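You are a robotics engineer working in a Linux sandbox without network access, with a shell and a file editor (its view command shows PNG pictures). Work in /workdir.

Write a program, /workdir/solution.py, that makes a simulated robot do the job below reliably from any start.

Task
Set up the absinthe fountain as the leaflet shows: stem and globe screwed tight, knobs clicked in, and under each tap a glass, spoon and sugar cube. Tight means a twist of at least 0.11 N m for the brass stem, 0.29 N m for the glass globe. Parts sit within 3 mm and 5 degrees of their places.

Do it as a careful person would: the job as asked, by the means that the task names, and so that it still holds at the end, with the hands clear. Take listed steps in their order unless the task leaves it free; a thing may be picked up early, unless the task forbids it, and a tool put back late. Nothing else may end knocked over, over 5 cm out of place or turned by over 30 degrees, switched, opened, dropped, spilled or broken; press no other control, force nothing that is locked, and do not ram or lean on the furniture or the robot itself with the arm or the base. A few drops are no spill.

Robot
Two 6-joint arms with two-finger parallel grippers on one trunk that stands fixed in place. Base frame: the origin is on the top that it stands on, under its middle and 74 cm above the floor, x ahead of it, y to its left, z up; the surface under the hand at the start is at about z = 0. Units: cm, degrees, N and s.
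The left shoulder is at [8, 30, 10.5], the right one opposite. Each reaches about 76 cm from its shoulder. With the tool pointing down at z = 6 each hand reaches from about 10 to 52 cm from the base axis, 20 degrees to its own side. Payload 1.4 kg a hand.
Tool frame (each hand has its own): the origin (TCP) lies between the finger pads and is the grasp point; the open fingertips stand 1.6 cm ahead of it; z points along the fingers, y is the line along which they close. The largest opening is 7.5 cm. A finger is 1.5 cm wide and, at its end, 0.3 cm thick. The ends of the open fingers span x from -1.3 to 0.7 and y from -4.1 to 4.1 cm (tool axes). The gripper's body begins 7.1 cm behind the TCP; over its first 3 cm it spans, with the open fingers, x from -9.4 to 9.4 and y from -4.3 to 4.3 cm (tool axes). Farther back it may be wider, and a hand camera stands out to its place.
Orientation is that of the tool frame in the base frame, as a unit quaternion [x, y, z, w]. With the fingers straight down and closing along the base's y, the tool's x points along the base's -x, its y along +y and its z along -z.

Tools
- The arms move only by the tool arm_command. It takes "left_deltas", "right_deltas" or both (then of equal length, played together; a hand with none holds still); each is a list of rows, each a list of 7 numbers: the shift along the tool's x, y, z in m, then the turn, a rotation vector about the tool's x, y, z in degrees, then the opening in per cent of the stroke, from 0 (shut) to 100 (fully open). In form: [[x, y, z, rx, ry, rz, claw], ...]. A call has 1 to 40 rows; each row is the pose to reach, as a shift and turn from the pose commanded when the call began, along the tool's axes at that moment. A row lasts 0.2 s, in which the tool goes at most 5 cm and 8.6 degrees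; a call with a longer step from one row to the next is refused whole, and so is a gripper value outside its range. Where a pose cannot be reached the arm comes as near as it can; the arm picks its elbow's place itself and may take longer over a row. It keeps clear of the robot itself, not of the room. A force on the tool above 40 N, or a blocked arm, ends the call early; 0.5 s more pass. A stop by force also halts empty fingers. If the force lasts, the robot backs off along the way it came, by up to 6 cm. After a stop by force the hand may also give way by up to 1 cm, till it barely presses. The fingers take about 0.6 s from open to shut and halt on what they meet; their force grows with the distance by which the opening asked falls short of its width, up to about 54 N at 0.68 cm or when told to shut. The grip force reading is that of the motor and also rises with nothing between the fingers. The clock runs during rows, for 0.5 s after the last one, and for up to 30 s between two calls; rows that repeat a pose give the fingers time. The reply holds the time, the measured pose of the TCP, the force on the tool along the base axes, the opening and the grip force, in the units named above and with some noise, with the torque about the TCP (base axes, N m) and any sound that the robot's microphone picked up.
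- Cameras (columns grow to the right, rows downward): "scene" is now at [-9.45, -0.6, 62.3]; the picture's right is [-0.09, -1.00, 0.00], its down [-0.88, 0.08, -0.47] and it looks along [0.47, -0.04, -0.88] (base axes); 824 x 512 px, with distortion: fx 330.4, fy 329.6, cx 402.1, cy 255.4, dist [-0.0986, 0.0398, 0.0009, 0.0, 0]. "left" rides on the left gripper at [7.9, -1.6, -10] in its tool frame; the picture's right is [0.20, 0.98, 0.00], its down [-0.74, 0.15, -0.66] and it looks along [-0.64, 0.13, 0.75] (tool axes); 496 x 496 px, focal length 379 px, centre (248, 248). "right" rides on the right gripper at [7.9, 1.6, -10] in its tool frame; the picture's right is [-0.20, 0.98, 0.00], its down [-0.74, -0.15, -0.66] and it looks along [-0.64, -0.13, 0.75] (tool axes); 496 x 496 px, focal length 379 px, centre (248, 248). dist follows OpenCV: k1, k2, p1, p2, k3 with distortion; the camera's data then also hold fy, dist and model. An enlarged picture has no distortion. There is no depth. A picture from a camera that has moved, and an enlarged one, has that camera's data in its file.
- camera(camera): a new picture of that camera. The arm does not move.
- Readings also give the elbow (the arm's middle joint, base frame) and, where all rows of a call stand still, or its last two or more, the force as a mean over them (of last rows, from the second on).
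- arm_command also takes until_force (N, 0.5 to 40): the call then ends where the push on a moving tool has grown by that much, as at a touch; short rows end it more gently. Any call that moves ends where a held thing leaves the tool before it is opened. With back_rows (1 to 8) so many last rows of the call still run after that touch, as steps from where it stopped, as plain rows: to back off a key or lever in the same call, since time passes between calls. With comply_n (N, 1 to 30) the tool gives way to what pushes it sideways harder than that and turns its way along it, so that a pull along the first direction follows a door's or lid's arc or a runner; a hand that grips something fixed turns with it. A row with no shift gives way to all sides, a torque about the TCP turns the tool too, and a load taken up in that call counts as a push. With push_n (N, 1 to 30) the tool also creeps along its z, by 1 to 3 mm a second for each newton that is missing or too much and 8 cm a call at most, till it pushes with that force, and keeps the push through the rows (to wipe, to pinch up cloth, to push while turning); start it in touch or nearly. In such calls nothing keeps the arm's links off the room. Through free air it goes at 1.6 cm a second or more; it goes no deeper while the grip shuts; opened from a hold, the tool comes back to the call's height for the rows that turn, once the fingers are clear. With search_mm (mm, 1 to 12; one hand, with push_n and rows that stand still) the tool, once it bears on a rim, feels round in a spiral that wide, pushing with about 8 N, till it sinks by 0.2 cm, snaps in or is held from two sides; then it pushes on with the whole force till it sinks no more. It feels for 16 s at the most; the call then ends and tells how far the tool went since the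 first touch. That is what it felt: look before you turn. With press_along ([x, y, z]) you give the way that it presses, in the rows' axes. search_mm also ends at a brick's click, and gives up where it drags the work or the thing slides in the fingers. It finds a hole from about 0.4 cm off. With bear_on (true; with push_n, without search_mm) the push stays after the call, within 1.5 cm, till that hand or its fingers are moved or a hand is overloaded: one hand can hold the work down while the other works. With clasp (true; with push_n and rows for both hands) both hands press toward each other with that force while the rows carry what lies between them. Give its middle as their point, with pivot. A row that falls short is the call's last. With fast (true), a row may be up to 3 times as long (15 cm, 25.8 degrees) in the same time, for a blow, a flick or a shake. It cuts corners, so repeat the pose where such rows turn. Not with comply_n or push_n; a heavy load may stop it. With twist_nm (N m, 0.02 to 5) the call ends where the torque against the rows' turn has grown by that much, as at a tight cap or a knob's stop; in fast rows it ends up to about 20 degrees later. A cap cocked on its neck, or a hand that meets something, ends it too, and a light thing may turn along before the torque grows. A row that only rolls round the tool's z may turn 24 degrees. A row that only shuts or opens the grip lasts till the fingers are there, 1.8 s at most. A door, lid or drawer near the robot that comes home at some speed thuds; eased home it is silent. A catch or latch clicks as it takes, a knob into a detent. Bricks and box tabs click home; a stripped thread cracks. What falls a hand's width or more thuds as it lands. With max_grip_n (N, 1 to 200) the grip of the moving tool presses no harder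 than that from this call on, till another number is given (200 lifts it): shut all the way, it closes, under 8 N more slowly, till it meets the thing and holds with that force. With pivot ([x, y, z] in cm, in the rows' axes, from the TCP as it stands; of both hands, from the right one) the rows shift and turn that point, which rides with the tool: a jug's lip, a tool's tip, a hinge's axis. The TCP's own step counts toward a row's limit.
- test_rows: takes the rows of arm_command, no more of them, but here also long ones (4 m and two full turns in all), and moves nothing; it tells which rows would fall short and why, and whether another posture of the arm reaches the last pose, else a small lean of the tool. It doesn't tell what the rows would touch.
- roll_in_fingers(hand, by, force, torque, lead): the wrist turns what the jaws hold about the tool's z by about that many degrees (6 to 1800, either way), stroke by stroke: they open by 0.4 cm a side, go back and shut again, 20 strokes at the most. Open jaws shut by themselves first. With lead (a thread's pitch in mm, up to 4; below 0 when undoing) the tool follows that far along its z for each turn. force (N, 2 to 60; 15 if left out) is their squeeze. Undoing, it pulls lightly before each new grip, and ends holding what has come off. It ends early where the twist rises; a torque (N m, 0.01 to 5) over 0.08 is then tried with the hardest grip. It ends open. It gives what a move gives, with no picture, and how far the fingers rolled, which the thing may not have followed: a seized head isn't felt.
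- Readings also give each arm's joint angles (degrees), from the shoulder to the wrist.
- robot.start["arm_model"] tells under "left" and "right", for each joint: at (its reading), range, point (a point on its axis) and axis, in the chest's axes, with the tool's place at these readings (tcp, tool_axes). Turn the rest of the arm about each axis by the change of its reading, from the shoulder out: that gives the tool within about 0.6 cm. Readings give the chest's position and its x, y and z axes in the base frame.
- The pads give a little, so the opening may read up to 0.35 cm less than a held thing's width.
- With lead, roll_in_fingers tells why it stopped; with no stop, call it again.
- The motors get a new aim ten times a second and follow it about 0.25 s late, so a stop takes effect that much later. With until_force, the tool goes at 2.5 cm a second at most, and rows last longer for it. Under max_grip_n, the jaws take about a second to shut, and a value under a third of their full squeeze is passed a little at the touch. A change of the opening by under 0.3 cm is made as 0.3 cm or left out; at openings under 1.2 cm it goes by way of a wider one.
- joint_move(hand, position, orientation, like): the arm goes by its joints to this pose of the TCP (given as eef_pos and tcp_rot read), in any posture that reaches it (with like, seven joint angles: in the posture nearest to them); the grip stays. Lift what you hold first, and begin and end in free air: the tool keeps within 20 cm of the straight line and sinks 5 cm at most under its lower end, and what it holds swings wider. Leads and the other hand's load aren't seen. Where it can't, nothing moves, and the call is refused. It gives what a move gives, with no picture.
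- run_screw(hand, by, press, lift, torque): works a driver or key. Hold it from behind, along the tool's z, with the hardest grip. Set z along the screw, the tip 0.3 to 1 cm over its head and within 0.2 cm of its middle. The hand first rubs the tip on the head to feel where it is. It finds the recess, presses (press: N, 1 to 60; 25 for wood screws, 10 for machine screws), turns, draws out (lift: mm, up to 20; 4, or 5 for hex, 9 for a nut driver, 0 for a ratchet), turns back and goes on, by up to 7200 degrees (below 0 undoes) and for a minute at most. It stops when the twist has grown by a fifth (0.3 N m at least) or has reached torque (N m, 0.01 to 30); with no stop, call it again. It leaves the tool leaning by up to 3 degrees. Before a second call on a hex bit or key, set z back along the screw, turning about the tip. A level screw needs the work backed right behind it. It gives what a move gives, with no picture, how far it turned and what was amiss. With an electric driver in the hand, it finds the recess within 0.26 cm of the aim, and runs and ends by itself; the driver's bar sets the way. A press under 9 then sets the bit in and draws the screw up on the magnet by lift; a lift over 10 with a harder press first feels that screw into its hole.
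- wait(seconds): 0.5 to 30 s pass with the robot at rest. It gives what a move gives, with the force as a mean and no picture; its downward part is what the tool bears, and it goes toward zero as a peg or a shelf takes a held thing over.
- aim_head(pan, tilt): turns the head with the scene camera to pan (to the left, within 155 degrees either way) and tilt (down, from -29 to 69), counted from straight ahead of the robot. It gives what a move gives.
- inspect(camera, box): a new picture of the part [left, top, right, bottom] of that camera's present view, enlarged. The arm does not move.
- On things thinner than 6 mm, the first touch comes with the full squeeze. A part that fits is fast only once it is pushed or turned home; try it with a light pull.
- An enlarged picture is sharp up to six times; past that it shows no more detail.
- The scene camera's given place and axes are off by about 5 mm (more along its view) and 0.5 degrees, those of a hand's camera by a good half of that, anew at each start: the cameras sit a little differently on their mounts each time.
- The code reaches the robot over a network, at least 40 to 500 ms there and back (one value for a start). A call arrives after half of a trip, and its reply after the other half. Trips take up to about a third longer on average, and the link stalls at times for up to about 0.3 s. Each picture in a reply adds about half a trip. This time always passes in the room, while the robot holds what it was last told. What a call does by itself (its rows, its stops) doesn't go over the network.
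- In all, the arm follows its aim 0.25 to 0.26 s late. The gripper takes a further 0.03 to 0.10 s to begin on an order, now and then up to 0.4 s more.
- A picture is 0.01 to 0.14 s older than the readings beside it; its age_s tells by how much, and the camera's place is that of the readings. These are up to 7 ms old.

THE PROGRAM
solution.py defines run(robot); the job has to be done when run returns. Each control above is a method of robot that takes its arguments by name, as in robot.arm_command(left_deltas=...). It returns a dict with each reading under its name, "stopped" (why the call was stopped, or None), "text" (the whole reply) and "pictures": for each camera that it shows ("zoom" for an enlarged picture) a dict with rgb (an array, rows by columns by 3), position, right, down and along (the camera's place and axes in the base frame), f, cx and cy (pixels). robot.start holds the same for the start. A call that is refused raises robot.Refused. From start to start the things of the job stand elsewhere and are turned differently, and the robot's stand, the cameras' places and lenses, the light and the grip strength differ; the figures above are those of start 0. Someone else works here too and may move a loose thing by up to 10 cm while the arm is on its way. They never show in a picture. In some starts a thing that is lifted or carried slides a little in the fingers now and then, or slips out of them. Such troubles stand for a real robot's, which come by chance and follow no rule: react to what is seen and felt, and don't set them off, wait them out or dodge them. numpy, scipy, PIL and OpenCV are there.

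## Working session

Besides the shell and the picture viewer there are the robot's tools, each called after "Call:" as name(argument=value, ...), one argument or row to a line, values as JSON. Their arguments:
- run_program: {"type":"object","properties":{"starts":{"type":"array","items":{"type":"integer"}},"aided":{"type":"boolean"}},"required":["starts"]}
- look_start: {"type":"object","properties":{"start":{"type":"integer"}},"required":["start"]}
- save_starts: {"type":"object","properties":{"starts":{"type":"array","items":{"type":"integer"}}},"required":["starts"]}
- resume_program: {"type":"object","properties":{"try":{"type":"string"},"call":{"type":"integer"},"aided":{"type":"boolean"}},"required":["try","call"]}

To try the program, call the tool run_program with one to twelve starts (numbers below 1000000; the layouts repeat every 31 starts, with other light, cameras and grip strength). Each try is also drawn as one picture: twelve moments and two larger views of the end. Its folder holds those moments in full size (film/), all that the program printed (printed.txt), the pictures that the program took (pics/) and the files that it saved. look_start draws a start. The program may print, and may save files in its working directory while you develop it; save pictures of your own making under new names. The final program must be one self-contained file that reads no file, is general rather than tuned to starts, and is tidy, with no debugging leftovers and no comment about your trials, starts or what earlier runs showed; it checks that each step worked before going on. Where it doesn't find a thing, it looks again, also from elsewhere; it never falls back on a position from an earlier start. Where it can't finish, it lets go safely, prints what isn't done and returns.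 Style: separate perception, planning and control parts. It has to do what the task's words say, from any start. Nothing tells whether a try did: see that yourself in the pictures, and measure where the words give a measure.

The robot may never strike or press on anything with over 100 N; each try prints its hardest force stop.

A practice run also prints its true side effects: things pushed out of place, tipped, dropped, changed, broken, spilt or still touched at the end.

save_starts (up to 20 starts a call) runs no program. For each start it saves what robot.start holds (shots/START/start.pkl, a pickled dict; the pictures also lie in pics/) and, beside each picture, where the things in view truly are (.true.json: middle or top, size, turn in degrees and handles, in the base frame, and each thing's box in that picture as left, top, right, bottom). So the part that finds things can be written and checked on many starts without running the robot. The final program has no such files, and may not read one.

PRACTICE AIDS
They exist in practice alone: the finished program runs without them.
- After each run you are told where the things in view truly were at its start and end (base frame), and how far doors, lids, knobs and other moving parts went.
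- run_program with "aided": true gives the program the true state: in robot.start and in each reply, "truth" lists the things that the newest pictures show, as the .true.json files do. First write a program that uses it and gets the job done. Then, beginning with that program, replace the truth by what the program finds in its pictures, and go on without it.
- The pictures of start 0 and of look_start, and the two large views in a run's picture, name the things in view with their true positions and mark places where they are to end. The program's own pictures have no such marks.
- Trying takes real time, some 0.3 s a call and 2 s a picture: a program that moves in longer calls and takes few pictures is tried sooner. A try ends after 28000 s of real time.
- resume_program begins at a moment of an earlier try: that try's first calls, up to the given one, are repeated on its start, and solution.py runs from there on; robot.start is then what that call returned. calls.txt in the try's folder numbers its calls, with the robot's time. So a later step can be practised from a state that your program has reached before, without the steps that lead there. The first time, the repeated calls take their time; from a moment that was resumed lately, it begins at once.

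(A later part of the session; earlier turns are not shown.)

Call:
run_program(
  starts=[166,228,290,321,352,176,177,178,179,180],
)

```text
start 166: the program ran to its end; ended at 2030 s after 1035 calls; force stops 0; side effects: none; picture: runs/075_start166/film.png
truly, at the start (base frame, cm): marble base middle [23.2, -50.1, 2.6], turned 0.0 degrees; brass crossarm middle [12.1, -72.8, 1.5], turned 146.0 degrees; brass lid middle [53.3, -18.5, 1.9], turned 2.0 degrees; absinthe glass middle [28.3, -8.3, 5.0], turned -173.0 degrees; sugar cube middle [41.4, -29.5, 1.2], turned -63.0 degrees; absinthe glass middle [21.3, -34.8, 5.0], turned -119.0 degrees; slotted spoon middle [49.5, -57.5, 1.7], turned 1.0 degrees; sugar cube middle [43.7, -33.2, 1.2], turned -53.0 degrees; brass stem middle [31.9, -65.3, 1.5], turned 175.0 degrees; green tap knob middle [23.8, -90.4, 0.9], turned 73.0 degrees; green tap knob middle [13.8, -61.0, 0.9], turned -143.0 degrees; glass globe middle [26.3, -19.4, 5.6], turned -164.0 degrees; sugar dish middle [42.6, -31.4, 0.4], turned -58.0 degrees; black stand middle [29.5, 35.0, 1.6], turned -90.0 degrees; cocktail pick middle [41.5, 11.0, 6.9], turned 90.0 degrees; cocktail pick middle [37.5, 11.0, 6.9], turned 90.0 degrees
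truly, at the end (base frame, cm): marble base middle [23.2, -50.3, 2.6], turned -1.0 degrees; brass crossarm middle [23.2, -50.3, 17.7], turned 180.0 degrees; absinthe glass middle [13.4, -50.2, 7.1], turned 118.0 degrees; slotted spoon middle [13.4, -52.4, 12.3], turned -1.0 degrees; sugar cube middle [13.4, -50.0, 13.2], turned -91.0 degrees; absinthe glass middle [33.0, -50.6, 7.1], turned -4.0 degrees; slotted spoon middle [33.0, -52.8, 12.3], turned -1.0 degrees; sugar cube middle [33.1, -50.4, 13.2], turned -1.0 degrees; brass stem middle [23.2, -50.3, 12.2], turned -174.0 degrees; green tap knob middle [15.7, -50.3, 19.0], turned 176.0 degrees; green tap knob middle [30.7, -50.3, 19.0], turned 136.0 degrees; glass globe middle [23.2, -50.3, 24.8], turned 37.0 degrees
[49] look again ['crossarm', 'knob']
[123] still missing []
Setback: no way was found to bring the knob to its place
[141]   ^ Setback at fill>stage>bring
stem@148 [148] look again ['knob']
[174] still missing []
stem@309 glass@361 glass@390 [425] examine spoon
[431]   -> False [0.22 0.15] None
Setback: the spoon is not quite in its place
[431]   ^ Setback at fill
[462] examine spoon
[468]   -> False [0.22 0.18] None
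[470] examine spoon
[476]   -> False [0.21 0.18] None
spoon@476 spoon@508 cube@539 [581] examine cube
[587]   -> True [0.15 0.67] None
[589] examine cube
[595]   -> True [0.16 0.8 ] None
cube@595 [636] examine cube
[642]   -> True [0.13 0.46] None
crossarm@642 knob@695 [747] examine crossarm
[749]   -> False [0.2  2.51] None
knob@749 [771] examine cube
[777]   -> True [0.11 0.54] None
[777] examine crossarm
[779]   -> False [0.14 1.42] None
Setback: the crossarm is not quite in its place
[779]   ^ Setback at fill
[792] examine crossarm
[794]   -> False [0.15 1.5 ] None
Setback: the crossarm is not quite in its place
[794]   ^ Setback at fill
crossarm@809 [963] examine glass
[969]   -> True [0.08 0.25] None
[969] examine spoon
[971]   -> True [0.24 1.34] None
[971] examine spoon
[977]   -> True [0.15 0.9 ] None
globe@977 [1018] examine spoon
[1020]   -> True [0.23 1.19] None
[1020] examine spoon
[1026]   -> True [0.15 0.81] None
lid@1026 [1028] examine cube
[1034]   -> True [0.11 1.08] None
The fountain is set up.

END calls 1035 real 2535s cpu 549s sim 2030.3

start 228: the program ran to its end; ended at 1716 s after 965 calls; force stops 0; side effects: none; picture: runs/075_start228/film.png
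truly, at the start (base frame, cm): marble base middle [23.2, -50.1, 2.6], turned 0.0 degrees; brass crossarm middle [12.1, -72.8, 1.5], turned 146.0 degrees; brass lid middle [53.3, -18.5, 1.9], turned 2.0 degrees; absinthe glass middle [28.3, -8.3, 5.0], turned -173.0 degrees; sugar cube middle [41.4, -29.5, 1.2], turned -63.0 degrees; absinthe glass middle [21.3, -34.8, 5.0], turned -119.0 degrees; slotted spoon middle [49.5, -57.5, 1.7], turned 1.0 degrees; sugar cube middle [43.7, -33.2, 1.2], turned -53.0 degrees; brass stem middle [31.9, -65.3, 1.5], turned 175.0 degrees; green tap knob middle [23.8, -90.4, 0.9], turned 73.0 degrees; green tap knob middle [13.8, -61.0, 0.9], turned -143.0 degrees; glass globe middle [26.3, -19.4, 5.6], turned -164.0 degrees; sugar dish middle [42.6, -31.4, 0.4], turned -58.0 degrees; black stand middle [29.5, 35.0, 1.6], turned -90.0 degrees; cocktail pick middle [41.5, 11.0, 6.9], turned 90.0 degrees; cocktail pick middle [37.5, 11.0, 6.9], turned 90.0 degrees
truly, at the end (base frame, cm): marble base middle [23.2, -50.1, 2.6], turned 0.0 degrees; brass crossarm middle [23.2, -50.1, 17.7], turned -180.0 degrees; absinthe glass middle [13.4, -50.1, 7.1], turned 119.0 degrees; slotted spoon middle [32.9, -52.5, 12.3], turned 0.0 degrees; sugar cube middle [13.4, -50.0, 13.2], turned -180.0 degrees; absinthe glass middle [33.0, -50.1, 7.1], turned -72.0 degrees; slotted spoon middle [13.3, -52.5, 12.3], turned 0.0 degrees; sugar cube middle [33.0, -50.0, 13.2], turned 0.0 degrees; brass stem middle [23.2, -50.1, 12.2], turned -170.0 degrees; green tap knob middle [30.7, -50.1, 19.0], turned 149.0 degrees; green tap knob middle [15.7, -50.2, 19.0], turned 156.0 degrees; glass globe middle [23.2, -50.1, 24.8], turned 155.0 degrees
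[47] look again ['crossarm', 'knob']
[148] still missing []
stem@281 glass@326 glass@361 spoon@401 spoon@436 [473] examine cube
[479]   -> True [0.09 1.11] None
cube@481 cube@515 crossarm@558 Setback: the knob is not where it was
[563]   ^ Lost at fill>insert>bring>take>reach
[563] look again ['knob']
[598] still missing []
knob@691 [764] examine crossarm
[766]   -> False [0.15 2.77] None
knob@766 crossarm@786 globe@926 lid@963 The fountain is set up.

END calls 965 real 2236s cpu 394s sim None

start 290: the program ran to its end; ended at 1651 s after 852 calls; force stops 0; side effects: none; picture: runs/075_start290/film.png
truly, at the start (base frame, cm): marble base middle [23.2, -50.1, 2.6], turned 0.0 degrees; brass crossarm middle [12.1, -72.8, 1.5], turned 146.0 degrees; brass lid middle [53.3, -18.5, 1.9], turned 2.0 degrees; absinthe glass middle [28.3, -8.3, 5.0], turned -173.0 degrees; sugar cube middle [41.4, -29.5, 1.2], turned -63.0 degrees; absinthe glass middle [21.3, -34.8, 5.0], turned -119.0 degrees; slotted spoon middle [49.5, -57.5, 1.7], turned 1.0 degrees; sugar cube middle [43.7, -33.2, 1.2], turned -53.0 degrees; brass stem middle [31.9, -65.3, 1.5], turned 175.0 degrees; green tap knob middle [23.8, -90.4, 0.9], turned 73.0 degrees; green tap knob middle [13.8, -61.0, 0.9], turned -143.0 degrees; glass globe middle [26.3, -19.4, 5.6], turned -164.0 degrees; sugar dish middle [42.6, -31.4, 0.4], turned -58.0 degrees; black stand middle [29.5, 35.0, 1.6], turned -90.0 degrees; cocktail pick middle [41.5, 11.0, 6.9], turned 90.0 degrees; cocktail pick middle [37.5, 11.0, 6.9], turned 90.0 degrees
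truly, at the end (base frame, cm): marble base middle [23.2, -50.1, 2.6], turned 0.0 degrees; brass crossarm middle [23.2, -50.1, 17.7], turned -179.0 degrees; brass lid middle [23.1, -50.0, 31.5], turned -59.0 degrees; absinthe glass middle [13.4, -50.2, 7.1], turned 116.0 degrees; slotted spoon middle [13.3, -52.5, 12.3], turned 1.0 degrees; sugar cube middle [32.9, -50.1, 13.2], turned 0.0 degrees; absinthe glass middle [32.9, -50.2, 7.1], turned -101.0 degrees; slotted spoon middle [33.0, -52.6, 12.3], turned 0.0 degrees; sugar cube middle [13.3, -50.2, 13.2], turned -90.0 degrees; brass stem middle [23.2, -50.1, 12.2], turned -169.0 degrees; green tap knob middle [15.7, -50.3, 19.0], turned 68.0 degrees; green tap knob middle [30.7, -50.0, 19.0], turned 138.0 degrees; glass globe middle [23.2, -50.1, 24.8], turned 151.0 degrees
[39] look again ['crossarm', 'knob']
[109] still missing []
stem@258 glass@297 glass@335 [373] examine spoon
[379]   -> True [0.16 0.21] None
spoon@381 spoon@420 cube@447 cube@494 crossarm@538 knob@594 [645] examine crossarm
[647]   -> False [0.17 3.12] None
knob@647 crossarm@663 [806] examine glass
[812]   -> True [0.16 0.21] None
globe@812 lid@850 The fountain is set up.

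END calls 852 real 2157s cpu 371s sim None

start 321: the program ran to its end; ended at 1818 s after 918 calls; force stops 0; side effects: none; picture: runs/075_start321/film.png
truly, at the start (base frame, cm): marble base middle [23.2, -50.1, 2.6], turned 0.0 degrees; brass crossarm middle [12.1, -72.8, 1.5], turned 146.0 degrees; brass lid middle [53.3, -18.5, 1.9], turned 2.0 degrees; absinthe glass middle [28.3, -8.3, 5.0], turned -173.0 degrees; sugar cube middle [41.4, -29.5, 1.2], turned -63.0 degrees; absinthe glass middle [21.3, -34.8, 5.0], turned -119.0 degrees; slotted spoon middle [49.5, -57.5, 1.7], turned 1.0 degrees; sugar cube middle [43.7, -33.2, 1.2], turned -53.0 degrees; brass stem middle [31.9, -65.3, 1.5], turned 175.0 degrees; green tap knob middle [23.8, -90.4, 0.9], turned 73.0 degrees; green tap knob middle [13.8, -61.0, 0.9], turned -143.0 degrees; glass globe middle [26.3, -19.4, 5.6], turned -164.0 degrees; sugar dish middle [42.6, -31.4, 0.4], turned -58.0 degrees; black stand middle [29.5, 35.0, 1.6], turned -90.0 degrees; cocktail pick middle [41.5, 11.0, 6.9], turned 90.0 degrees; cocktail pick middle [37.5, 11.0, 6.9], turned 90.0 degrees
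truly, at the end (base frame, cm): marble base middle [23.2, -50.1, 2.6], turned 0.0 degrees; brass crossarm middle [23.2, -50.1, 17.7], turned 180.0 degrees; absinthe glass middle [13.4, -50.0, 7.1], turned 117.0 degrees; slotted spoon middle [13.4, -52.3, 12.3], turned 0.0 degrees; sugar cube middle [13.4, -50.0, 13.2], turned -89.0 degrees; absinthe glass middle [33.0, -50.1, 7.1], turned -106.0 degrees; slotted spoon middle [32.9, -52.5, 12.3], turned 0.0 degrees; sugar cube middle [33.1, -50.0, 13.2], turned 0.0 degrees; brass stem middle [23.2, -50.1, 12.2], turned -169.0 degrees; green tap knob middle [30.7, -50.1, 19.0], turned 166.0 degrees; green tap knob middle [15.7, -50.0, 19.0], turned 157.0 degrees; glass globe middle [23.2, -50.1, 24.8], turned 38.0 degrees
[51] look again ['crossarm', 'knob']
[132] still missing []
stem@274 glass@309 glass@340 spoon@379 spoon@416 cube@458 cube@491 crossarm@532 Setback: the knob is not where it was
[537]   ^ Lost at fill>insert>bring>take>reach
[537] look again ['knob']
[571] still missing []
knob@673 knob@739 globe@878 lid@916 The fountain is set up.

END calls 918 real 2254s cpu 384s sim None

start 352: the program ran to its end; ended at 1887 s after 1020 calls; force stops 0; side effects: none; picture: runs/075_start352/film.png
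truly, at the start (base frame, cm): marble base middle [23.2, -50.1, 2.6], turned 0.0 degrees; brass crossarm middle [12.1, -72.8, 1.5], turned 146.0 degrees; brass lid middle [53.3, -18.5, 1.9], turned 2.0 degrees; absinthe glass middle [28.3, -8.3, 5.0], turned -173.0 degrees; sugar cube middle [41.4, -29.5, 1.2], turned -63.0 degrees; absinthe glass middle [21.3, -34.8, 5.0], turned -119.0 degrees; slotted spoon middle [49.5, -57.5, 1.7], turned 1.0 degrees; sugar cube middle [43.7, -33.2, 1.2], turned -53.0 degrees; brass stem middle [31.9, -65.3, 1.5], turned 175.0 degrees; green tap knob middle [23.8, -90.4, 0.9], turned 73.0 degrees; green tap knob middle [13.8, -61.0, 0.9], turned -143.0 degrees; glass globe middle [26.3, -19.4, 5.6], turned -164.0 degrees; sugar dish middle [42.6, -31.4, 0.4], turned -58.0 degrees; black stand middle [29.5, 35.0, 1.6], turned -90.0 degrees; cocktail pick middle [41.5, 11.0, 6.9], turned 90.0 degrees; cocktail pick middle [37.5, 11.0, 6.9], turned 90.0 degrees
truly, at the end (base frame, cm): marble base middle [23.2, -50.3, 2.6], turned -1.0 degrees; brass crossarm middle [23.3, -50.3, 17.7], turned 178.0 degrees; brass lid middle [53.3, -18.5, 1.9], turned 2.0 degrees; absinthe glass middle [13.5, -50.0, 7.1], turned 58.0 degrees; slotted spoon middle [13.4, -52.6, 12.3], turned -1.0 degrees; sugar cube middle [33.1, -50.3, 13.2], turned -2.0 degrees; absinthe glass middle [33.0, -50.5, 7.1], turned -92.0 degrees; slotted spoon middle [33.0, -52.8, 12.3], turned -1.0 degrees; sugar cube middle [13.5, -50.2, 13.2], turned -91.0 degrees; brass stem middle [23.2, -50.3, 12.2], turned -170.0 degrees; green tap knob middle [15.8, -50.1, 19.0], turned 87.0 degrees; green tap knob middle [30.7, -50.5, 19.0], turned 147.0 degrees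; glass globe middle [23.2, -50.3, 24.8], turned 158.0 degrees
[46] look again ['crossarm', 'knob']
[111] still missing []
Setback: no way was found to bring the knob to its place
[127]   ^ Setback at fill>stage>bring
stem@146 stem@252 glass@294 [337] examine glass
[343]   -> True [0.12 0.05] None
glass@345 spoon@377 spoon@408 [451] examine cube
[457]   -> False [0.28 1.13] None
Setback: the cube is not quite in its place
[457]   ^ Setback at fill
[497] examine cube
[503]   -> False [0.2  0.98] None
Setback: the cube is not quite in its place
[503]   ^ Setback at fill
[542] examine cube
[548]   -> True [0.13 1.98] None
cube@550 cube@578 crossarm@615 Setback: a straight move is out of reach
[649]   ^ Setback at fill>insert>bring>take>reach>glide>line
knob@704 [788] examine crossarm
[790]   -> False [0.13 3.7 ] None
knob@790 [809] examine cube
[815]   -> True [0.11 0.91] None
crossarm@815 [950] examine glass
[956]   -> True [0.06 0.23] None
[956] examine spoon
[958]   -> False [0.41 1.41] None
[958] examine cube
[974]   -> False [0.28 0.78] None
globe@974 [1012] examine cube
[1018]   -> True [0.13 0.5 ] None
spoon@1020 Setback: the cube cannot be reached
[1020]   ^ Setback at fill>adjust>hold_on
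Setback: the cube cannot be reached
[1020]   ^ Setback at fill>adjust>hold_on
Setback: the cube cannot be reached
[1020]   ^ Setback at fill>adjust>hold_on
Setback: the cube cannot be reached
[1020]   ^ Setback at fill>adjust>hold_on
Setback: the cube cannot be reached
[1020]   ^ Setback at fill>adjust>hold_on
Setback: the cube cannot be reached
CRASH   File "solution.py", line 3226, in f
    if before: before(s,*a,**k)
               ~~~~~~^^^^^^^^^^
  File "solution.py", line 3272, in _rec
    if NSET>9: raise RuntimeError('too many setbacks')
               ^^^^^^^^^^^^^^^^^^^^^^^^^^^^^^^^^^^^^^^
RuntimeError: too many setbacks


END calls 1020 real 2415s cpu 487s sim None

start 176: the program ran to its end; ended at 2025 s after 935 calls; force stops 0; side effects: none; picture: runs/075_start176/film.png
truly, at the start (base frame, cm): marble base middle [27.8, -17.8, 2.6], turned -118.0 degrees; brass crossarm middle [38.0, -56.1, 1.5], turned -4.0 degrees; brass lid middle [39.4, 12.8, 1.9], turned 160.0 degrees; absinthe glass middle [22.2, 4.5, 5.0], turned 163.0 degrees; slotted spoon middle [43.1, -28.4, 1.7], turned 0.0 degrees; sugar cube middle [45.4, -12.0, 1.2], turned -93.0 degrees; absinthe glass middle [12.2, 13.0, 5.0], turned 72.0 degrees; slotted spoon middle [48.9, -28.4, 1.7], turned 0.0 degrees; sugar cube middle [45.6, -16.4, 1.2], turned -83.0 degrees; brass stem middle [52.1, -45.0, 1.5], turned 89.0 degrees; green tap knob middle [30.8, -36.4, 0.9], turned 48.0 degrees; green tap knob middle [23.0, -36.4, 0.9], turned 47.0 degrees; glass globe middle [51.2, 13.4, 5.6], turned 83.0 degrees; spoon rest middle [46.0, -27.1, 0.8], turned -90.0 degrees; cocktail pick middle [41.5, 41.0, 6.9], turned 90.0 degrees; cocktail pick middle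 [37.5, 41.0, 6.9], turned 90.0 degrees
truly, at the end (base frame, cm): marble base middle [27.8, -17.8, 2.6], turned -118.0 degrees; brass crossarm middle [27.8, -17.8, 17.7], turned 61.0 degrees; brass lid middle [27.9, -17.8, 31.5], turned 148.0 degrees; absinthe glass middle [32.4, -9.1, 7.1], turned 144.0 degrees; slotted spoon middle [34.5, -10.3, 12.3], turned 62.0 degrees; sugar cube middle [32.3, -9.2, 13.2], turned -117.0 degrees; absinthe glass middle [23.3, -26.4, 7.1], turned 36.0 degrees; slotted spoon middle [25.4, -27.6, 12.3], turned 62.0 degrees; sugar cube middle [23.3, -26.6, 13.2], turned -28.0 degrees; brass stem middle [27.8, -17.8, 12.2], turned -83.0 degrees; green tap knob middle [24.3, -24.3, 19.0], turned 108.0 degrees; green tap knob middle [31.4, -11.2, 19.0], turned -149.0 degrees; glass globe middle [27.8, -17.8, 24.8], turned 9.0 degrees
Setback: the stem is not where it was
[61]   ^ Lost at fill>insert>bring>take>reach
[61] look again ['stem']
[69] still missing []
stem@222 [257] examine glass
[263]   -> False [0.34 0.07] None
Setback: the glass is not quite in its place
[263]   ^ Setback at fill
[295] examine glass
[301]   -> False [0.35 0.08] None
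[303] examine glass
[309]   -> False [0.34 0.08] None
glass@309 glass@342 spoon@374 spoon@414 cube@458 [490] examine cube
[497]   -> False [0.29 0.81] None
Setback: the cube is not quite in its place
[497]   ^ Setback at fill
[530] examine cube
[537]   -> True [0.13 1.72] None
cube@538 crossarm@576 knob@682 [754] examine crossarm
[761]   -> False [0.08 2.06] None
knob@761 crossarm@783 globe@899 lid@933 The fountain is set up.

END calls 935 real 2385s cpu 459s sim None

start 177: the program ran to its end; ended at 1556 s after 773 calls; force stops 0; side effects: none; picture: runs/075_start177/film.png
truly, at the start (base frame, cm): marble base middle [32.1, -3.6, 2.6], turned -88.0 degrees; brass crossarm middle [23.7, -48.2, 1.5], turned 89.0 degrees; brass lid middle [30.1, 23.3, 1.9], turned -113.0 degrees; absinthe glass middle [20.4, -8.1, 5.0], turned -142.0 degrees; slotted spoon middle [43.6, -12.1, 1.7], turned -5.0 degrees; sugar cube middle [45.0, 9.2, 1.2], turned -88.0 degrees; absinthe glass middle [29.5, 39.6, 5.0], turned -130.0 degrees; slotted spoon middle [49.4, -12.6, 1.7], turned -5.0 degrees; sugar cube middle [45.6, 4.8, 1.2], turned -78.0 degrees; brass stem middle [14.9, 1.2, 1.5], turned -101.0 degrees; green tap knob middle [29.0, -24.4, 0.9], turned -14.0 degrees; green tap knob middle [10.4, -12.1, 0.9], turned -92.0 degrees; glass globe middle [17.9, 20.0, 5.6], turned 20.0 degrees; small wooden block middle [40.5, -26.5, 1.0], turned 0.0 degrees; spoon rest middle [46.6, -11.0, 0.8], turned -95.0 degrees; sugar dish middle [45.3, 7.0, 0.4], turned -83.0 degrees
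truly, at the end (base frame, cm): marble base middle [32.1, -3.6, 2.6], turned -89.0 degrees; brass crossarm middle [32.1, -3.6, 17.7], turned -88.0 degrees; brass lid middle [32.1, -3.6, 31.5], turned -124.0 degrees; absinthe glass middle [32.2, -13.4, 7.1], turned 179.0 degrees; slotted spoon middle [29.8, -13.4, 12.3], turned -89.0 degrees; sugar cube middle [31.8, 6.2, 13.2], turned -89.0 degrees; absinthe glass middle [31.8, 6.2, 7.1], turned 141.0 degrees; slotted spoon middle [29.5, 6.2, 12.3], turned -88.0 degrees; sugar cube middle [32.3, -13.4, 13.2], turned -89.0 degrees; brass stem middle [32.1, -3.6, 12.2], turned -66.0 degrees; green tap knob middle [31.9, 3.9, 19.0], turned -119.0 degrees; green tap knob middle [32.3, -11.0, 19.0], turned -95.0 degrees; glass globe middle [32.1, -3.6, 24.8], turned -61.0 degrees
stem@187 glass@223 glass@269 spoon@299 spoon@342 [371] examine cube
[377]   -> True [0.16 0.43] None
[379] examine cube
[385]   -> True [0.16 0.42] None
cube@385 [420] examine cube
[426]   -> True [0.16 0.51] None
cube@426 crossarm@469 knob@527 knob@577 Setback: the globe is not where it was
[591]   ^ Lost at fill>insert>bring>take>glide>_rows>rows
[596] look again ['globe']
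[608] still missing []
globe@734 lid@771 The fountain is set up.

END calls 773 real 1852s cpu 313s sim None

start 178: the program ran to its end; ended at 1660 s after 888 calls; force stops 0; side effects: none; picture: runs/075_start178/film.png
truly, at the start (base frame, cm): marble base middle [26.9, -19.6, 2.6], turned -75.0 degrees; brass lid middle [40.2, 19.2, 1.9], turned -41.0 degrees; absinthe glass middle [23.2, 3.2, 5.0], turned -101.0 degrees; slotted spoon middle [42.8, -27.4, 1.7], turned 4.0 degrees; sugar cube middle [44.3, -10.4, 1.2], turned -85.0 degrees; absinthe glass middle [19.0, 20.5, 5.0], turned -69.0 degrees; slotted spoon middle [48.6, -27.0, 1.7], turned 4.0 degrees; sugar cube middle [45.1, -14.7, 1.2], turned -75.0 degrees; brass stem middle [50.0, -44.4, 1.5], turned 75.0 degrees; green tap knob middle [20.5, -58.7, 0.9], turned 152.0 degrees; green tap knob middle [31.1, -41.8, 0.9], turned 83.0 degrees; glass globe middle [34.3, 3.5, 5.6], turned 72.0 degrees; spoon rest middle [45.6, -25.9, 0.8], turned -86.0 degrees; cocktail pick middle [37.5, 41.0, 6.9], turned 90.0 degrees; cocktail pick middle [41.5, 41.0, 6.9], turned 90.0 degrees; cocktail pick middle [33.5, 41.0, 6.9], turned 90.0 degrees
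truly, at the end (base frame, cm): marble base middle [26.9, -19.5, 2.6], turned -75.0 degrees; brass crossarm middle [26.9, -19.5, 17.7], turned 105.0 degrees; brass lid middle [26.9, -19.6, 31.5], turned -55.0 degrees; absinthe glass middle [29.4, -29.0, 7.1], turned -144.0 degrees; slotted spoon middle [26.8, -9.5, 12.3], turned 105.0 degrees; sugar cube middle [29.4, -29.0, 13.2], turned -165.0 degrees; absinthe glass middle [24.3, -10.1, 7.1], turned -138.0 degrees; slotted spoon middle [31.7, -28.3, 12.3], turned 105.0 degrees; sugar cube middle [24.3, -10.1, 13.2], turned -76.0 degrees; brass stem middle [26.9, -19.5, 12.2], turned -81.0 degrees; green tap knob middle [25.0, -12.3, 19.0], turned -102.0 degrees; green tap knob middle [28.9, -26.8, 19.0], turned -127.0 degrees; glass globe middle [26.9, -19.5, 24.8], turned 9.0 degrees
stem@210 glass@250 glass@296 [333] examine spoon
[339]   -> True [0.14 0.18] None
spoon@339 spoon@371 cube@419 [459] examine cube
[465]   -> True [0.15 0.63] None
cube@465 crossarm@506 knob@595 [685] examine glass
[691]   -> True [0.04 0.15] None
[691] examine crossarm
[698]   -> False [0.03 2.14] None
knob@698 crossarm@724 globe@840 [879] examine spoon
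[886]   -> True [0.14 0.42] None
lid@886 The fountain is set up.

END calls 888 real 2116s cpu 384s sim None

start 179: the program ran to its end; ended at 1579 s after 792 calls; force stops 0; side effects: none; picture: runs/075_start179/film.png
truly, at the start (base frame, cm): marble base middle [31.5, 22.0, 2.6], turned -90.0 degrees; brass crossarm middle [41.8, -20.8, 1.5], turned -17.0 degrees; brass lid middle [19.4, 30.4, 1.9], turned 107.0 degrees; absinthe glass middle [37.9, 63.9, 5.0], turned -94.0 degrees; slotted spoon middle [42.4, 15.2, 1.7], turned 5.0 degrees; sugar cube middle [42.6, 33.0, 1.2], turned -88.0 degrees; absinthe glass middle [15.6, 52.4, 5.0], turned -78.0 degrees; slotted spoon middle [48.2, 15.6, 1.7], turned 5.0 degrees; sugar cube middle [43.1, 28.6, 1.2], turned -78.0 degrees; brass stem middle [16.8, -3.8, 1.5], turned 154.0 degrees; green tap knob middle [55.0, -6.7, 0.9], turned 174.0 degrees; green tap knob middle [13.9, 15.5, 0.9], turned -122.0 degrees; glass globe middle [37.8, 44.6, 5.6], turned -14.0 degrees; sugar dish middle [42.9, 30.8, 0.4], turned -83.0 degrees; spoon rest middle [45.2, 16.7, 0.8], turned -85.0 degrees; fountain leaflet middle [63.5, 20.1, 13.3], turned -86.0 degrees
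truly, at the end (base frame, cm): marble base middle [31.6, 17.1, 2.6], turned -90.0 degrees; brass crossarm middle [31.6, 17.1, 17.7], turned 90.0 degrees; brass lid middle [19.4, 30.4, 1.9], turned 107.0 degrees; absinthe glass middle [31.6, 26.8, 7.1], turned -151.0 degrees; slotted spoon middle [33.8, 26.9, 12.3], turned 90.0 degrees; sugar cube middle [31.5, 7.3, 13.2], turned 90.0 degrees; absinthe glass middle [31.6, 7.2, 7.1], turned 137.0 degrees; slotted spoon middle [33.9, 7.3, 12.3], turned 90.0 degrees; sugar cube middle [31.3, 26.8, 13.2], turned -90.0 degrees; brass stem middle [31.6, 17.1, 12.2], turned -110.0 degrees; green tap knob middle [31.5, 24.6, 19.0], turned -73.0 degrees; glass globe middle [31.6, 17.1, 24.8], turned -81.0 degrees; sugar dish middle [42.9, 30.8, 0.4], turned -83.0 degrees; spoon rest middle [45.2, 16.7, 0.8], turned -85.0 degrees; small wooden block middle [40.5, -1.5, 1.0], turned 0.0 degrees
Setback: the right arm has no clear way
[47]   ^ Setback at fill>insert>bring>bring_out>calibrate>travel
Setback: the base is not where it was
[62]   ^ Lost at fill>insert>bring>bring_out>calibrate
stem@205 glass@238 glass@272 spoon@306 [343] examine spoon
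[349]   -> True [0.11 0.34] None
spoon@349 cube@383 cube@423 crossarm@463 knob@591 [641] examine crossarm
[648]   -> True [0.11 0.72] None
knob@648 [780] examine spoon
[786]   -> True [0.25 1.16] None
[786] examine cube
[792]   -> False [0.33 1.07] None
globe@792 Setback: the cube cannot be reached
[792]   ^ Setback at fill>adjust>hold_on
Setback: the cube cannot be reached
[792]   ^ Setback at fill>adjust>hold_on
Setback: the cube cannot be reached
[792]   ^ Setback at fill>adjust>hold_on
Setback: the cube cannot be reached
[792]   ^ Setback at fill>adjust>hold_on
Setback: the cube cannot be reached
[792]   ^ Setback at fill>adjust>hold_on
Setback: the cube cannot be reached
[792]   ^ Setback at fill>adjust>hold_on
Setback: the cube cannot be reached
[792]   ^ Setback at fill>adjust>hold_on
Setback: the cube cannot be reached
CRASH   File "solution.py", line 3226, in f
    if before: before(s,*a,**k)
               ~~~~~~^^^^^^^^^^
  File "solution.py", line 3272, in _rec
    if NSET>9: raise RuntimeError('too many setbacks')
               ^^^^^^^^^^^^^^^^^^^^^^^^^^^^^^^^^^^^^^^
RuntimeError: too many setbacks


END calls 792 real 2271s cpu 443s sim None

start 180: the program ran to its end; ended at 1729 s after 769 calls; force stops 0; side effects: none; picture: runs/075_start180/film.png
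truly, at the start (base frame, cm): marble base middle [22.8, 9.9, 2.6], turned -11.0 degrees; brass crossarm middle [23.7, -14.1, 1.5], turned -94.0 degrees; brass lid middle [46.4, 28.9, 1.9], turned 74.0 degrees; absinthe glass middle [31.3, 24.3, 5.0], turned 76.0 degrees; slotted spoon middle [34.6, -10.2, 1.7], turned 20.0 degrees; sugar cube middle [46.9, 14.3, 1.2], turned -100.0 degrees; absinthe glass middle [33.3, 43.8, 5.0], turned 85.0 degrees; slotted spoon middle [40.1, -8.3, 1.7], turned 20.0 degrees; sugar cube middle [46.5, 9.9, 1.2], turned -90.0 degrees; brass stem middle [33.9, -36.5, 1.5], turned -128.0 degrees; green tap knob middle [48.0, -1.3, 0.9], turned -89.0 degrees; green tap knob middle [17.1, -10.6, 0.9], turned 126.0 degrees; glass globe middle [20.2, 41.1, 5.6], turned -83.0 degrees; small wooden block middle [40.5, -21.5, 1.0], turned 0.0 degrees; sugar dish middle [46.7, 12.1, 0.4], turned -95.0 degrees; spoon rest middle [36.9, -8.0, 0.8], turned -70.0 degrees
truly, at the end (base frame, cm): marble base middle [22.8, 9.9, 2.6], turned -11.0 degrees; brass crossarm middle [22.9, 9.9, 17.7], turned -11.0 degrees; brass lid middle [22.8, 9.9, 31.5], turned 20.0 degrees; absinthe glass middle [32.4, 7.9, 7.1], turned 51.0 degrees; slotted spoon middle [13.6, 14.2, 12.3], turned 169.0 degrees; absinthe glass middle [13.2, 11.7, 7.1], turned -36.0 degrees; slotted spoon middle [32.9, 10.4, 12.3], turned 168.0 degrees; sugar cube middle [13.2, 11.8, 13.2], turned -11.0 degrees; brass stem middle [22.8, 9.9, 12.2], turned -115.0 degrees; green tap knob middle [15.5, 11.4, 19.0], turned -109.0 degrees; glass globe middle [22.8, 9.9, 24.8], turned 133.0 degrees
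stem@178 Setback: the glass is not where it was
[198]   ^ Lost at fill>insert>bring>take>reach
[198] look again ['glass']
[208] still missing []
glass@244 glass@273 spoon@309 spoon@342 cube@376 [412] examine glass
[418]   -> True [0.13 0.27] None
[418] examine spoon
[424]   -> True [0.12 0.3 ] None
cube@426 crossarm@464 knob@516 knob@595 globe@722 [760] examine glass
[767]   -> True [0.09 0.44] None
lid@767 The fountain is set up.

END calls 769 real 2118s cpu 364s sim None
```

```bash
cd /workdir && cat exp/tq.py && python exp/tq.py 075 globe | cut -c1-220; python exp/tq.py 074 globe | cut -c1-220
```

```text
import re,sys,glob
for f in sorted(glob.glob(f'runs/{sys.argv[1]}*/log.txt')):
    L=open(f).read().split('\n')
    for i,l in enumerate(L):
        if ' tighten '+sys.argv[2] in l:
            out=[]
            for m in L[i+1:]:
                if 'ease F' not in m: break
                M=eval(re.search(r'M (\[.*?\])',m).group(1)); y=float(m.split('yaw')[1]); out.append((M[2],y))
            y0=out[0][1]
            print(f.split('/')[1][4:],re.search(r'(left|right) tilt \d+',l).group(0),' '.join(f'{m:.2f}@{(y0-y+180)%360-180:.1f}' for m,y in out))
start166 right tilt 56 0.05@0.0 -0.04@0.1 0.09@0.3 0.17@0.9 0.11@1.4 0.16@2.1 0.15@2.9 0.09@3.7 0.27@4.8 0.17@5.8 0.18@7.0 0.22@8.7 0.30@10.7 0.33@12.7 0.28@14.7 0.39@17.0 0.51@19.4 0.45@22.3 0.74@25.2 0.87@28.4 0.65@27.
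start176 left tilt 72 0.00@0.0 0.03@0.1 0.13@0.4 0.19@0.8 0.16@1.3 0.19@2.0 0.17@2.8 0.19@3.7 0.17@4.7 0.21@6.2 0.24@7.8 0.24@9.9 0.36@11.7 0.47@13.8 0.40@16.0 0.47@18.2 0.55@20.7 0.66@23.2 0.33@22.6
start177 right tilt 64 0.12@0.0 0.11@0.2 0.14@0.4 0.11@0.6 0.10@1.0 0.08@1.4 0.11@1.8 0.14@2.6 0.19@3.3 0.19@4.5 0.18@5.7 0.16@7.4 0.22@9.1 0.21@10.9 0.38@12.7 0.33@14.9 0.45@17.5 0.41@20.0 0.55@22.6 0.60@25.2 0.34@24.9
start178 left tilt 72 0.09@0.0 0.16@0.4 0.16@0.9 0.15@1.4 0.15@2.0 0.19@3.0 0.15@4.0 0.20@5.4 0.21@6.5 0.23@8.4 0.29@10.3 0.26@12.2 0.30@14.5 0.43@16.6 0.49@18.8 0.51@21.3 0.68@24.3 0.33@29.1 0.35@34.0 0.79@37.7 0.86@41.
start179 right tilt 72 0.11@0.0 0.14@0.4 0.13@0.8 0.10@1.7 0.14@2.7 0.20@3.8 0.23@5.2 0.26@6.5 0.22@8.4 0.28@10.2 0.29@12.1 0.32@14.2 0.28@16.4 0.53@18.7 0.55@21.4 0.72@24.1 0.51@23.6
start180 right tilt 56 0.02@0.0 0.11@0.2 0.09@0.4 0.10@0.7 0.07@1.1 0.18@1.7 0.14@2.4 0.10@3.8 0.27@5.2 0.19@6.7 0.21@8.5 0.23@10.3 0.27@12.7 0.35@15.1 0.48@17.3 0.45@19.8 0.56@22.7 0.82@25.2 0.15@24.6
start228 right tilt 56 0.05@0.0 0.18@0.2 0.17@0.8 0.13@1.6 0.12@2.3 0.13@3.0 0.14@3.6 0.26@4.8 0.20@6.1 0.20@7.4 0.22@8.8 0.32@10.3 0.28@12.2 0.40@14.4 0.33@16.6 0.49@18.9 0.62@21.2 0.64@23.7 0.73@23.4
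start290 right tilt 56 -0.05@0.0 0.07@0.2 0.14@0.5 0.10@0.8 0.17@0.9 0.17@1.7 0.17@2.7 0.17@3.6 0.21@4.7 0.20@5.8 0.20@7.3 0.18@8.8 0.34@10.6 0.31@12.9 0.61@15.6 0.50@18.4 0.52@21.0 0.58@23.3 0.70@25.9 0.56@25.3
start321 right tilt 56 0.05@0.0 0.11@0.1 0.23@0.3 0.15@0.9 0.14@1.3 0.15@1.9 0.17@2.7 0.21@4.2 0.24@5.5 0.25@6.9 0.29@8.4 0.31@10.3 0.35@12.2 0.31@14.6 0.54@17.4 0.57@19.8 0.66@22.3 0.57@21.8
start352 right tilt 56 0.13@0.0 0.13@0.2 0.10@0.7 0.15@1.2 0.19@1.6 0.19@2.5 0.15@3.4 0.15@4.6 0.15@5.8 0.21@6.8 0.17@8.5 0.28@10.5 0.34@12.5 0.39@14.3 0.40@16.4 0.50@18.8 0.53@21.0 0.68@23.5 0.67@26.4 0.76@25.8
start171 left tilt 64 0.03@0.0 0.09@0.1 0.11@0.5 0.15@0.7 0.09@1.2 0.08@1.9 0.15@2.3 0.17@3.2 0.18@4.5 0.22@6.1 0.16@7.6 0.29@9.4 0.24@11.6 0.29@14.4 0.31@17.4 0.31@20.9 0.35@24.2 0.52@27.9 0.62@31.3 0.70@34.5 0.41@33.8
start172 right tilt 64 -0.20@0.0 -0.14@0.1 -0.14@0.1 0.19@0.1 0.06@0.2 0.11@0.2 0.15@0.4 0.16@0.8 0.11@0.9 0.11@1.3 0.14@1.7 0.12@2.0 0.16@2.6 0.16@2.9 0.17@3.9 0.18@5.1 0.28@6.8 0.15@8.3 0.25@10.2 0.22@13.0 0.34@16.0 0.
start173 right tilt 64 -0.03@0.0 0.00@0.0 0.04@0.3 0.11@0.6 0.10@0.6 0.20@0.9 0.10@1.2 0.21@1.7 0.12@2.2 0.14@2.9 0.11@3.9 0.18@5.0 0.12@6.6 0.23@8.3 0.23@10.3 0.31@12.7 0.36@15.2 0.47@17.9 0.55@20.7 0.70@23.4 0.19@22.8
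start174 left tilt 72 0.08@0.0 0.17@0.1 0.15@0.5 0.16@0.9 0.16@1.7 0.12@2.4 0.23@3.4 0.18@4.6 0.18@5.9 0.20@7.8 0.31@9.4 0.29@11.3 0.31@13.2 0.47@15.3 0.41@17.6 0.53@19.9 0.58@22.1 1.04@24.7 0.37@23.9
start175 right tilt 64 0.07@0.0 0.11@0.1 0.14@0.3 0.17@0.5 0.16@0.9 0.20@1.7 0.16@2.5 0.25@3.6 0.21@4.8 0.19@6.4 0.23@7.9 0.27@9.9 0.34@11.7 0.33@14.0 0.49@16.4 0.57@18.6 0.63@21.1 0.29@20.4
start197 right tilt 56 0.10@0.0 0.19@0.2 0.19@0.6 0.10@0.8 0.21@1.4 0.23@2.2 0.19@3.1 0.17@4.3 0.21@5.7 0.25@6.9 0.34@8.4 0.28@10.0 0.35@11.9 0.42@13.7 0.43@15.6 0.58@18.1 0.62@20.6 0.58@20.1
start259 right tilt 56 0.02@0.0 0.05@0.1 0.08@0.2 0.06@0.3 0.14@0.7 0.16@1.0 0.21@1.6 0.23@2.6 0.18@3.6 0.16@4.9 0.22@6.1 0.26@7.8 0.30@9.7 0.33@11.5 0.32@13.6 0.42@15.6 0.48@18.0 0.61@20.7 0.63@23.3 0.39@22.8
```

```bash
cd /workdir && for r in 075_start179 075_start352 075_start166 074_start172; do echo == $r; n=$(grep -n "screw globe" runs/$r/log.txt | head -1 | cut -d: -f1); tail -n +$n runs/$r/log.txt | grep -v "agree\|revise" | cut -c1-150 | awk '/REVIEW/{exit} {print}' | grep -v "width" | tail -32; done
```

```text
== 075_start179
[763]       ease F [-3.4, -0.3, 3.2] M [0.01, -0.21, 0.1] tcp [31.4  16.46 30.43] yaw -172.7
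[764]       ease F [0.1, 0.6, 6.5] M [-0.03, -0.24, 0.14] tcp [31.41 16.48 30.45] yaw -173.7
[765]       ease F [0.1, 1.2, 6.4] M [-0.01, -0.15, 0.2] tcp [31.41 16.47 30.44] yaw -174.8
[766]       ease F [-1.5, -1.0, 3.1] M [-0.02, -0.18, 0.23] tcp [31.43 16.48 30.42] yaw -176.2
[767]       ease F [0.6, 4.2, 6.7] M [0.05, -0.2, 0.26] tcp [31.46 16.48 30.46] yaw -177.5
[768]       ease F [-1.1, 0.6, 5.5] M [0.0, -0.27, 0.22] tcp [31.47 16.48 30.43] yaw -179.4
[769]       ease F [-1.2, 2.2, 6.0] M [-0.05, -0.28, 0.28] tcp [31.49 16.48 30.42] yaw 178.8
[770]       ease F [-0.8, -0.2, 4.9] M [0.07, -0.43, 0.29] tcp [31.54 16.48 30.4 ] yaw 176.9
[771]       ease F [-1.3, 2.1, 6.6] M [0.05, -0.3, 0.32] tcp [31.55 16.47 30.4 ] yaw 174.8
[772]       ease F [-4.7, -1.5, 3.1] M [0.01, -0.34, 0.28] tcp [31.58 16.45 30.38] yaw 172.6
[773]       ease F [-0.7, 2.0, 6.2] M [-0.09, -0.21, 0.53] tcp [31.56 16.45 30.39] yaw 170.3
[774]       ease F [-2.5, 1.9, 5.3] M [-0.1, -0.26, 0.55] tcp [31.58 16.44 30.37] yaw 167.6
[775]       ease F [-1.9, 1.3, 5.5] M [-0.03, -0.27, 0.72] tcp [31.59 16.45 30.38] yaw 164.9
[776]       ease F [1.3, 0.1, -1.1] M [0.11, 0.13, 0.51] tcp [31.12 16.64 30.59] yaw 165.4
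[776] let_go right
[780]    fit 3.1s base 0.79/0.00 mv 0.04,0.0; stem 0.66/0.00 mv 0.07,0.0; glass 0.61/0.00 mv 0.09,0.0; glass 0.56/0.00 mv 0.11,0.0; spoon 0.74/0.00 mv
[780]    fit 2.5s base 0.00/0.79 mv 0.04,0.0; stem 0.00/0.66 mv 0.07,0.0; glass 0.00/0.62 mv 0.09,0.0; glass 0.00/0.56 mv 0.11,0.0; spoon 0.00/0.75 mv
[780] examine spoon
[780] close_views spoon[33.4 26.6 12.3] 
[780] park left
[782]    fit 1.4s base 0.83 mv 0.01,0.2; stem 0.74 mv 0.01,0.2; glass 0.00 mv 0.04,0.2; glass 0.53 mv 0.07,0.3; spoon 0.00 mv 0.06,0.2; cube 0.00 mv 0
[785]    fit 1.0s base 0.84 mv 0.00,0.0; stem 0.85 mv 0.02,0.1; glass 0.00 mv 0.00,0.0; glass 0.63 mv 0.05,0.0; spoon 0.00 mv 0.01,0.0; cube 0.59 mv 0
[786]    fit 2.8s base 0.76/0.81 mv 0.00,0.0; stem 0.81/0.86 mv 0.02,0.0; glass 0.00/0.00 mv 0.00,0.0; glass 0.64/0.68 mv 0.07,0.1; spoon 0.00/0.00 mv
[786]   -> True [0.25 1.16] None
[786] examine cube
[786] close_views cube[30.9 26.5 13.2] 
[786] park left
[788]    fit 1.1s base 0.88 mv 0.01,0.1; stem 0.80 mv 0.02,0.1; glass 0.85 mv 0.01,0.1; glass 0.56 mv 0.06,0.2; spoon 0.75 mv 0.04,0.1; spoon 0.62 mv 
[791]    fit 1.8s base 0.76 mv 0.00,0.1; stem 0.64 mv 0.01,0.1; glass 0.54 mv 0.02,0.1; glass 0.53 mv 0.02,0.1; spoon 0.63 mv 0.05,0.1; spoon 0.57 mv 
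[792]    fit 1.6s base 0.00/0.00 mv 0.00,0.1; stem 0.00/0.00 mv 0.00,0.1; glass 0.00/0.00 mv 0.01,0.1; glass 0.79/0.71 mv 0.02,0.2; spoon 0.00/0.00 mv
[792]   -> False [0.33 1.07] None
[792]
== 075_start352
[950] examine glass
[950] close_views glass[ 33.1 -50.2   7.2] 
[950] park left
[952]    fit 1.3s base 0.83 mv 0.01,0.1; stem 0.75 mv 0.00,0.1; glass 0.00 mv 0.01,0.1; spoon 0.55 mv 0.09,0.3; spoon 0.00 mv 0.02,0.1; cube 0.51 mv 0
[955]    fit 1.2s base 0.75 mv 0.00,0.1; stem 0.78 mv 0.01,0.1; glass 0.00 mv 0.00,0.1; spoon 0.47 mv 0.02,0.1; spoon 0.00 mv 0.02,0.1; cube 0.61 mv 0
[956]    fit 2.0s base 0.81/0.75 mv 0.00,0.1; stem 0.69/0.85 mv 0.00,0.1; glass 0.00/0.00 mv 0.00,0.1; spoon 0.62/0.49 mv 0.06,0.2; spoon 0.00/0.00 mv
[956]   -> True [0.06 0.23] None
[956] examine spoon
[956] close_views spoon[ 13.4 -52.2  12.3] 
[956] park left
[956] park right
[958]    fit 1.7s base 0.54 mv 0.02,0.3; stem 0.75 mv 0.01,0.3; glass 0.63 mv 0.14,0.3; glass 0.83 mv 0.33,0.4; spoon 0.66 mv 0.06,0.4; cube 0.50 mv 0
[958]   -> False [0.41 1.41] None
[958] examine cube
[958] close_views cube[ 13.5 -49.8  13.2] 
[958] park right
[958] calibrate left
[960]    fit 0.1s fingers 0.88 mv 0.00,0.0;
[960]    fit 0.2s base 0.83 mv 0.00,0.0; tool [ 0.97 -0.57  0.23 -0.53  1.78 -3.32]
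[962]    fit 0.1s fingers 0.88 mv 0.00,0.0;
[962]    fit 0.2s base 0.81 mv 0.00,0.0; tool [ 0.07  0.   -0.03  0.17  0.17  0.25]
[964]    fit 0.1s fingers 0.86 mv 0.00,0.0;
[964]    fit 0.2s base 0.83 mv 0.00,0.0; tool [ 0.14 -0.09  0.02  0.05  0.37  0.18]
[966]    fit 0.1s fingers 0.88 mv 0.00,0.0;
[966]    fit 0.2s base 0.81 mv 0.00,0.0; tool [ 0.04 -0.28  0.21 -0.12  0.19 -0.07]
[968]    fit 0.1s fingers 0.88 mv 0.00,0.0;
[968]    fit 0.2s base 0.82 mv 0.00,0.0; tool [ 0.02  0.02  0.05 -0.    0.09 -0.04]
[970]    fit 1.9s base 0.80 mv 0.00,0.1; stem 0.69 mv 0.01,0.1; glass 0.74 mv 0.19,0.1; glass 0.71 mv 0.20,0.0; spoon 0.56 mv 0.03,0.1; spoon 0.61 mv 
[973]    fit 1.7s base 0.80 mv 0.00,0.1; stem 0.69 mv 0.01,0.1; glass 0.70 mv 0.01,0.1; glass 0.67 mv 0.03,0.1; spoon 0.61 mv 0.04,0.1; spoon 0.63 mv 
[974]    fit 1.0s base 0.00/0.00 mv 0.00,0.0; stem 0.00/0.00 mv 0.00,0.0; glass 0.00/0.00 mv 0.01,0.0; glass 0.80/0.85 mv 0.03,0.1; spoon 0.00/0.00 mv
[974]   -> False [0.28 0.78] None
[974]
== 075_start166
[951]       ease F [5.6, 3.1, 3.7] M [-0.53, 0.27, 0.3] tcp [ 22.37 -50.53  30.13] yaw 59.0
[952]       ease F [5.0, 0.9, 5.4] M [-0.45, 0.45, 0.33] tcp [ 22.35 -50.48  30.12] yaw 57.0
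[953]       ease F [5.3, 1.6, 5.2] M [-0.46, 0.55, 0.28] tcp [ 22.33 -50.53  30.11] yaw 55.0
[954]       ease F [6.3, 2.2, 4.3] M [-0.52, 0.6, 0.39] tcp [ 22.33 -50.54  30.09] yaw 52.7
[955]       ease F [5.3, 2.5, 3.3] M [-0.49, 0.51, 0.51] tcp [ 22.32 -50.51  30.07] yaw 50.3
[956]       ease F [6.9, 0.2, 4.5] M [-0.58, 0.67, 0.45] tcp [ 22.36 -50.64  30.08] yaw 47.4
[957]       ease F [3.5, 1.6, 3.9] M [-0.46, 0.4, 0.74] tcp [ 22.38 -50.71  30.07] yaw 44.5
[958]       ease F [3.5, 0.5, 3.5] M [-0.37, 0.43, 0.87] tcp [ 22.36 -50.66  30.05] yaw 41.3
[959]       ease F [-2.4, -4.0, -0.3] M [0.26, -0.55, 0.65] tcp [ 22.69 -50.47  30.18] yaw 41.9
[959] let_go right
[963]    fit 1.4s base 0.63/0.00 mv 0.01,0.1; stem 0.00/0.00 mv 0.01,0.1; glass 0.72/0.00 mv 0.25,0.1; glass 0.00/0.00 mv 0.02,0.1; spoon 0.80/0.00 mv
[963] examine glass
[963] close_views glass[ 13.  -50.6   7.1] 
[963] park left
[965]    fit 1.5s base 0.84 mv 0.00,0.0; stem 0.76 mv 0.11,0.0; glass 0.70 mv 0.14,0.0; spoon 0.60 mv 0.03,0.2; spoon 0.45 mv 0.02,0.2; cube 0.66 mv 0
[968]    fit 1.2s base 0.82 mv 0.00,0.0; stem 0.73 mv 0.02,0.1; glass 0.65 mv 0.30,0.1; spoon 0.74 mv 0.02,0.5; spoon 0.00 mv 0.01,0.0; cube 0.68 mv 0
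[969]    fit 2.0s base 0.76/0.78 mv 0.00,0.0; stem 0.76/0.60 mv 0.01,0.0; glass 0.00/0.00 mv 0.01,0.0; spoon 0.65/0.76 mv 0.01,0.2; spoon 0.00/0.00 mv
[969]   -> True [0.08 0.25] None
[969] examine spoon
[969] close_views spoon[ 12.9 -52.7  12.3] 
[969] park left
[969] park right
[971]    fit 1.3s base 0.67 mv 0.02,0.3; stem 0.74 mv 0.02,0.2; glass 0.83 mv 0.13,0.3; glass 0.00 mv 0.04,0.3; spoon 0.69 mv 0.16,0.3; cube 0.00 mv 0
[971]   -> True [0.24 1.34] None
[971] examine spoon
[971] close_views spoon[ 32.5 -53.   12.3] 
[971] park left
[973]    fit 1.0s base 0.00 mv 0.00,0.0; stem 0.77 mv 0.01,0.1; glass 0.00 mv 0.14,0.0; glass 0.50 mv 0.09,0.2; spoon 0.00 mv 0.00,0.0; cube 0.00 mv 0
[976]    fit 1.1s base 0.84 mv 0.00,0.0; stem 0.74 mv 0.01,0.0; glass 0.00 mv 0.00,0.0; glass 0.55 mv 0.07,0.1; spoon 0.00 mv 0.00,0.0; cube 0.00 mv 0
[977]    fit 1.8s base 0.00/0.62 mv 0.01,0.1; stem 0.00/0.00 mv 0.01,0.1; glass 0.00/0.00 mv 0.01,0.1; glass 0.72/0.75 mv 0.04,0.3; spoon 0.00/0.00 mv
[977]   -> True [0.15 0.9 ] None
[977]
== 074_start172
[786] close_views cube[ 33.  -41.6  13.2] 
[786] park left
[788]    fit 1.5s base 0.82 mv 0.00,0.1; stem 0.66 mv 0.01,0.1; glass 0.65 mv 0.03,0.1; glass 0.62 mv 0.03,0.1; spoon 0.66 mv 0.13,0.3; spoon 0.00 mv 
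[791]    fit 1.5s base 0.85 mv 0.00,0.1; stem 0.70 mv 0.00,0.1; glass 0.78 mv 0.01,0.1; glass 0.62 mv 0.01,0.1; spoon 0.56 mv 0.02,0.1; spoon 0.00 mv 
[792]    fit 1.5s base 0.00/0.00 mv 0.00,0.0; stem 0.00/0.00 mv 0.00,0.0; glass 0.84/0.85 mv 0.01,0.0; glass 0.00/0.00 mv 0.00,0.0; spoon 0.77/0.67 mv
[792]   -> True [0.1  2.35] None
[792] examine cube
[792] close_views cube[ 37.4 -22.3  13.2] 
[792] park left
[794]    fit 1.3s base 0.84 mv 0.00,0.1; stem 0.64 mv 0.00,0.1; glass 0.00 mv 0.01,0.1; glass 0.63 mv 0.01,0.1; spoon 0.00 mv 0.02,0.1; spoon 0.58 mv 
[797]    fit 2.1s base 0.84 mv 0.00,0.0; stem 0.64 mv 0.00,0.0; glass 0.67 mv 0.01,0.0; glass 0.54 mv 0.00,0.0; spoon 0.76 mv 0.01,0.0; spoon 0.65 mv 
[798]    fit 0.9s base 0.00/0.00 mv 0.00,0.1; stem 0.00/0.00 mv 0.00,0.1; glass 0.00/0.00 mv 0.01,0.1; glass 0.78/0.72 mv 0.01,0.1; spoon 0.00/0.00 mv
[798]   -> True [0.18 1.27] None
[798] examine crossarm
[798] close_views crossarm[ 35.  -31.9  17.8] 
[798] park right
[799] calibrate left
[801]    fit 0.1s fingers 0.86 mv 0.00,0.0;
[801]    fit 0.2s base 0.82 mv 0.00,0.0; tool [-0.15 -0.56  0.01 -1.68 -1.26 -0.82]
[803]    fit 0.1s fingers 0.86 mv 0.00,0.0;
[803]    fit 0.2s base 0.83 mv 0.00,0.0; tool [-0.28 -0.24  0.01  0.13 -0.49  0.04]
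[805]    fit 0.1s fingers 0.88 mv 0.00,0.0;
[805]    fit 0.2s base 0.80 mv 0.00,0.0; tool [ 0.29  0.07  0.39 -0.25  0.34  0.08]
[807]    fit 0.1s fingers 0.88 mv 0.00,0.0;
[807]    fit 0.1s base 0.84 mv 0.00,0.0; tool [-0.05  0.07  0.01 -0.04 -0.08  0.05]
[809]    fit 0.1s fingers 0.89 mv 0.00,0.0;
[809]    fit 0.2s base 0.77 mv 0.00,0.0; tool [-0.04 -0.07 -0.07  0.04 -0.07 -0.01]
[811]    fit 1.4s base 0.82 mv 0.00,0.0; stem 0.60 mv 0.00,0.0; glass 0.55 mv 0.01,0.0; glass 0.85 mv 0.01,0.1; spoon 0.56 mv 0.00,0.0; spoon 0.71 mv 
[814]    fit 1.8s base 0.78 mv 0.00,0.0; stem 0.61 mv 0.00,0.0; glass 0.69 mv 0.01,0.0; glass 0.60 mv 0.01,0.0; spoon 0.63 mv 0.00,0.0; spoon 0.61 mv 
[815]    fit 3.5s base 0.81/0.82 mv 0.00,0.0; stem 0.67/0.59 mv 0.00,0.1; glass 0.61/0.69 mv 0.01,0.0; glass 0.00/0.80 mv 0.00,0.0; spoon 0.70/0.74 mv
[815]   -> True [0.06 1.15] None
[815]
```

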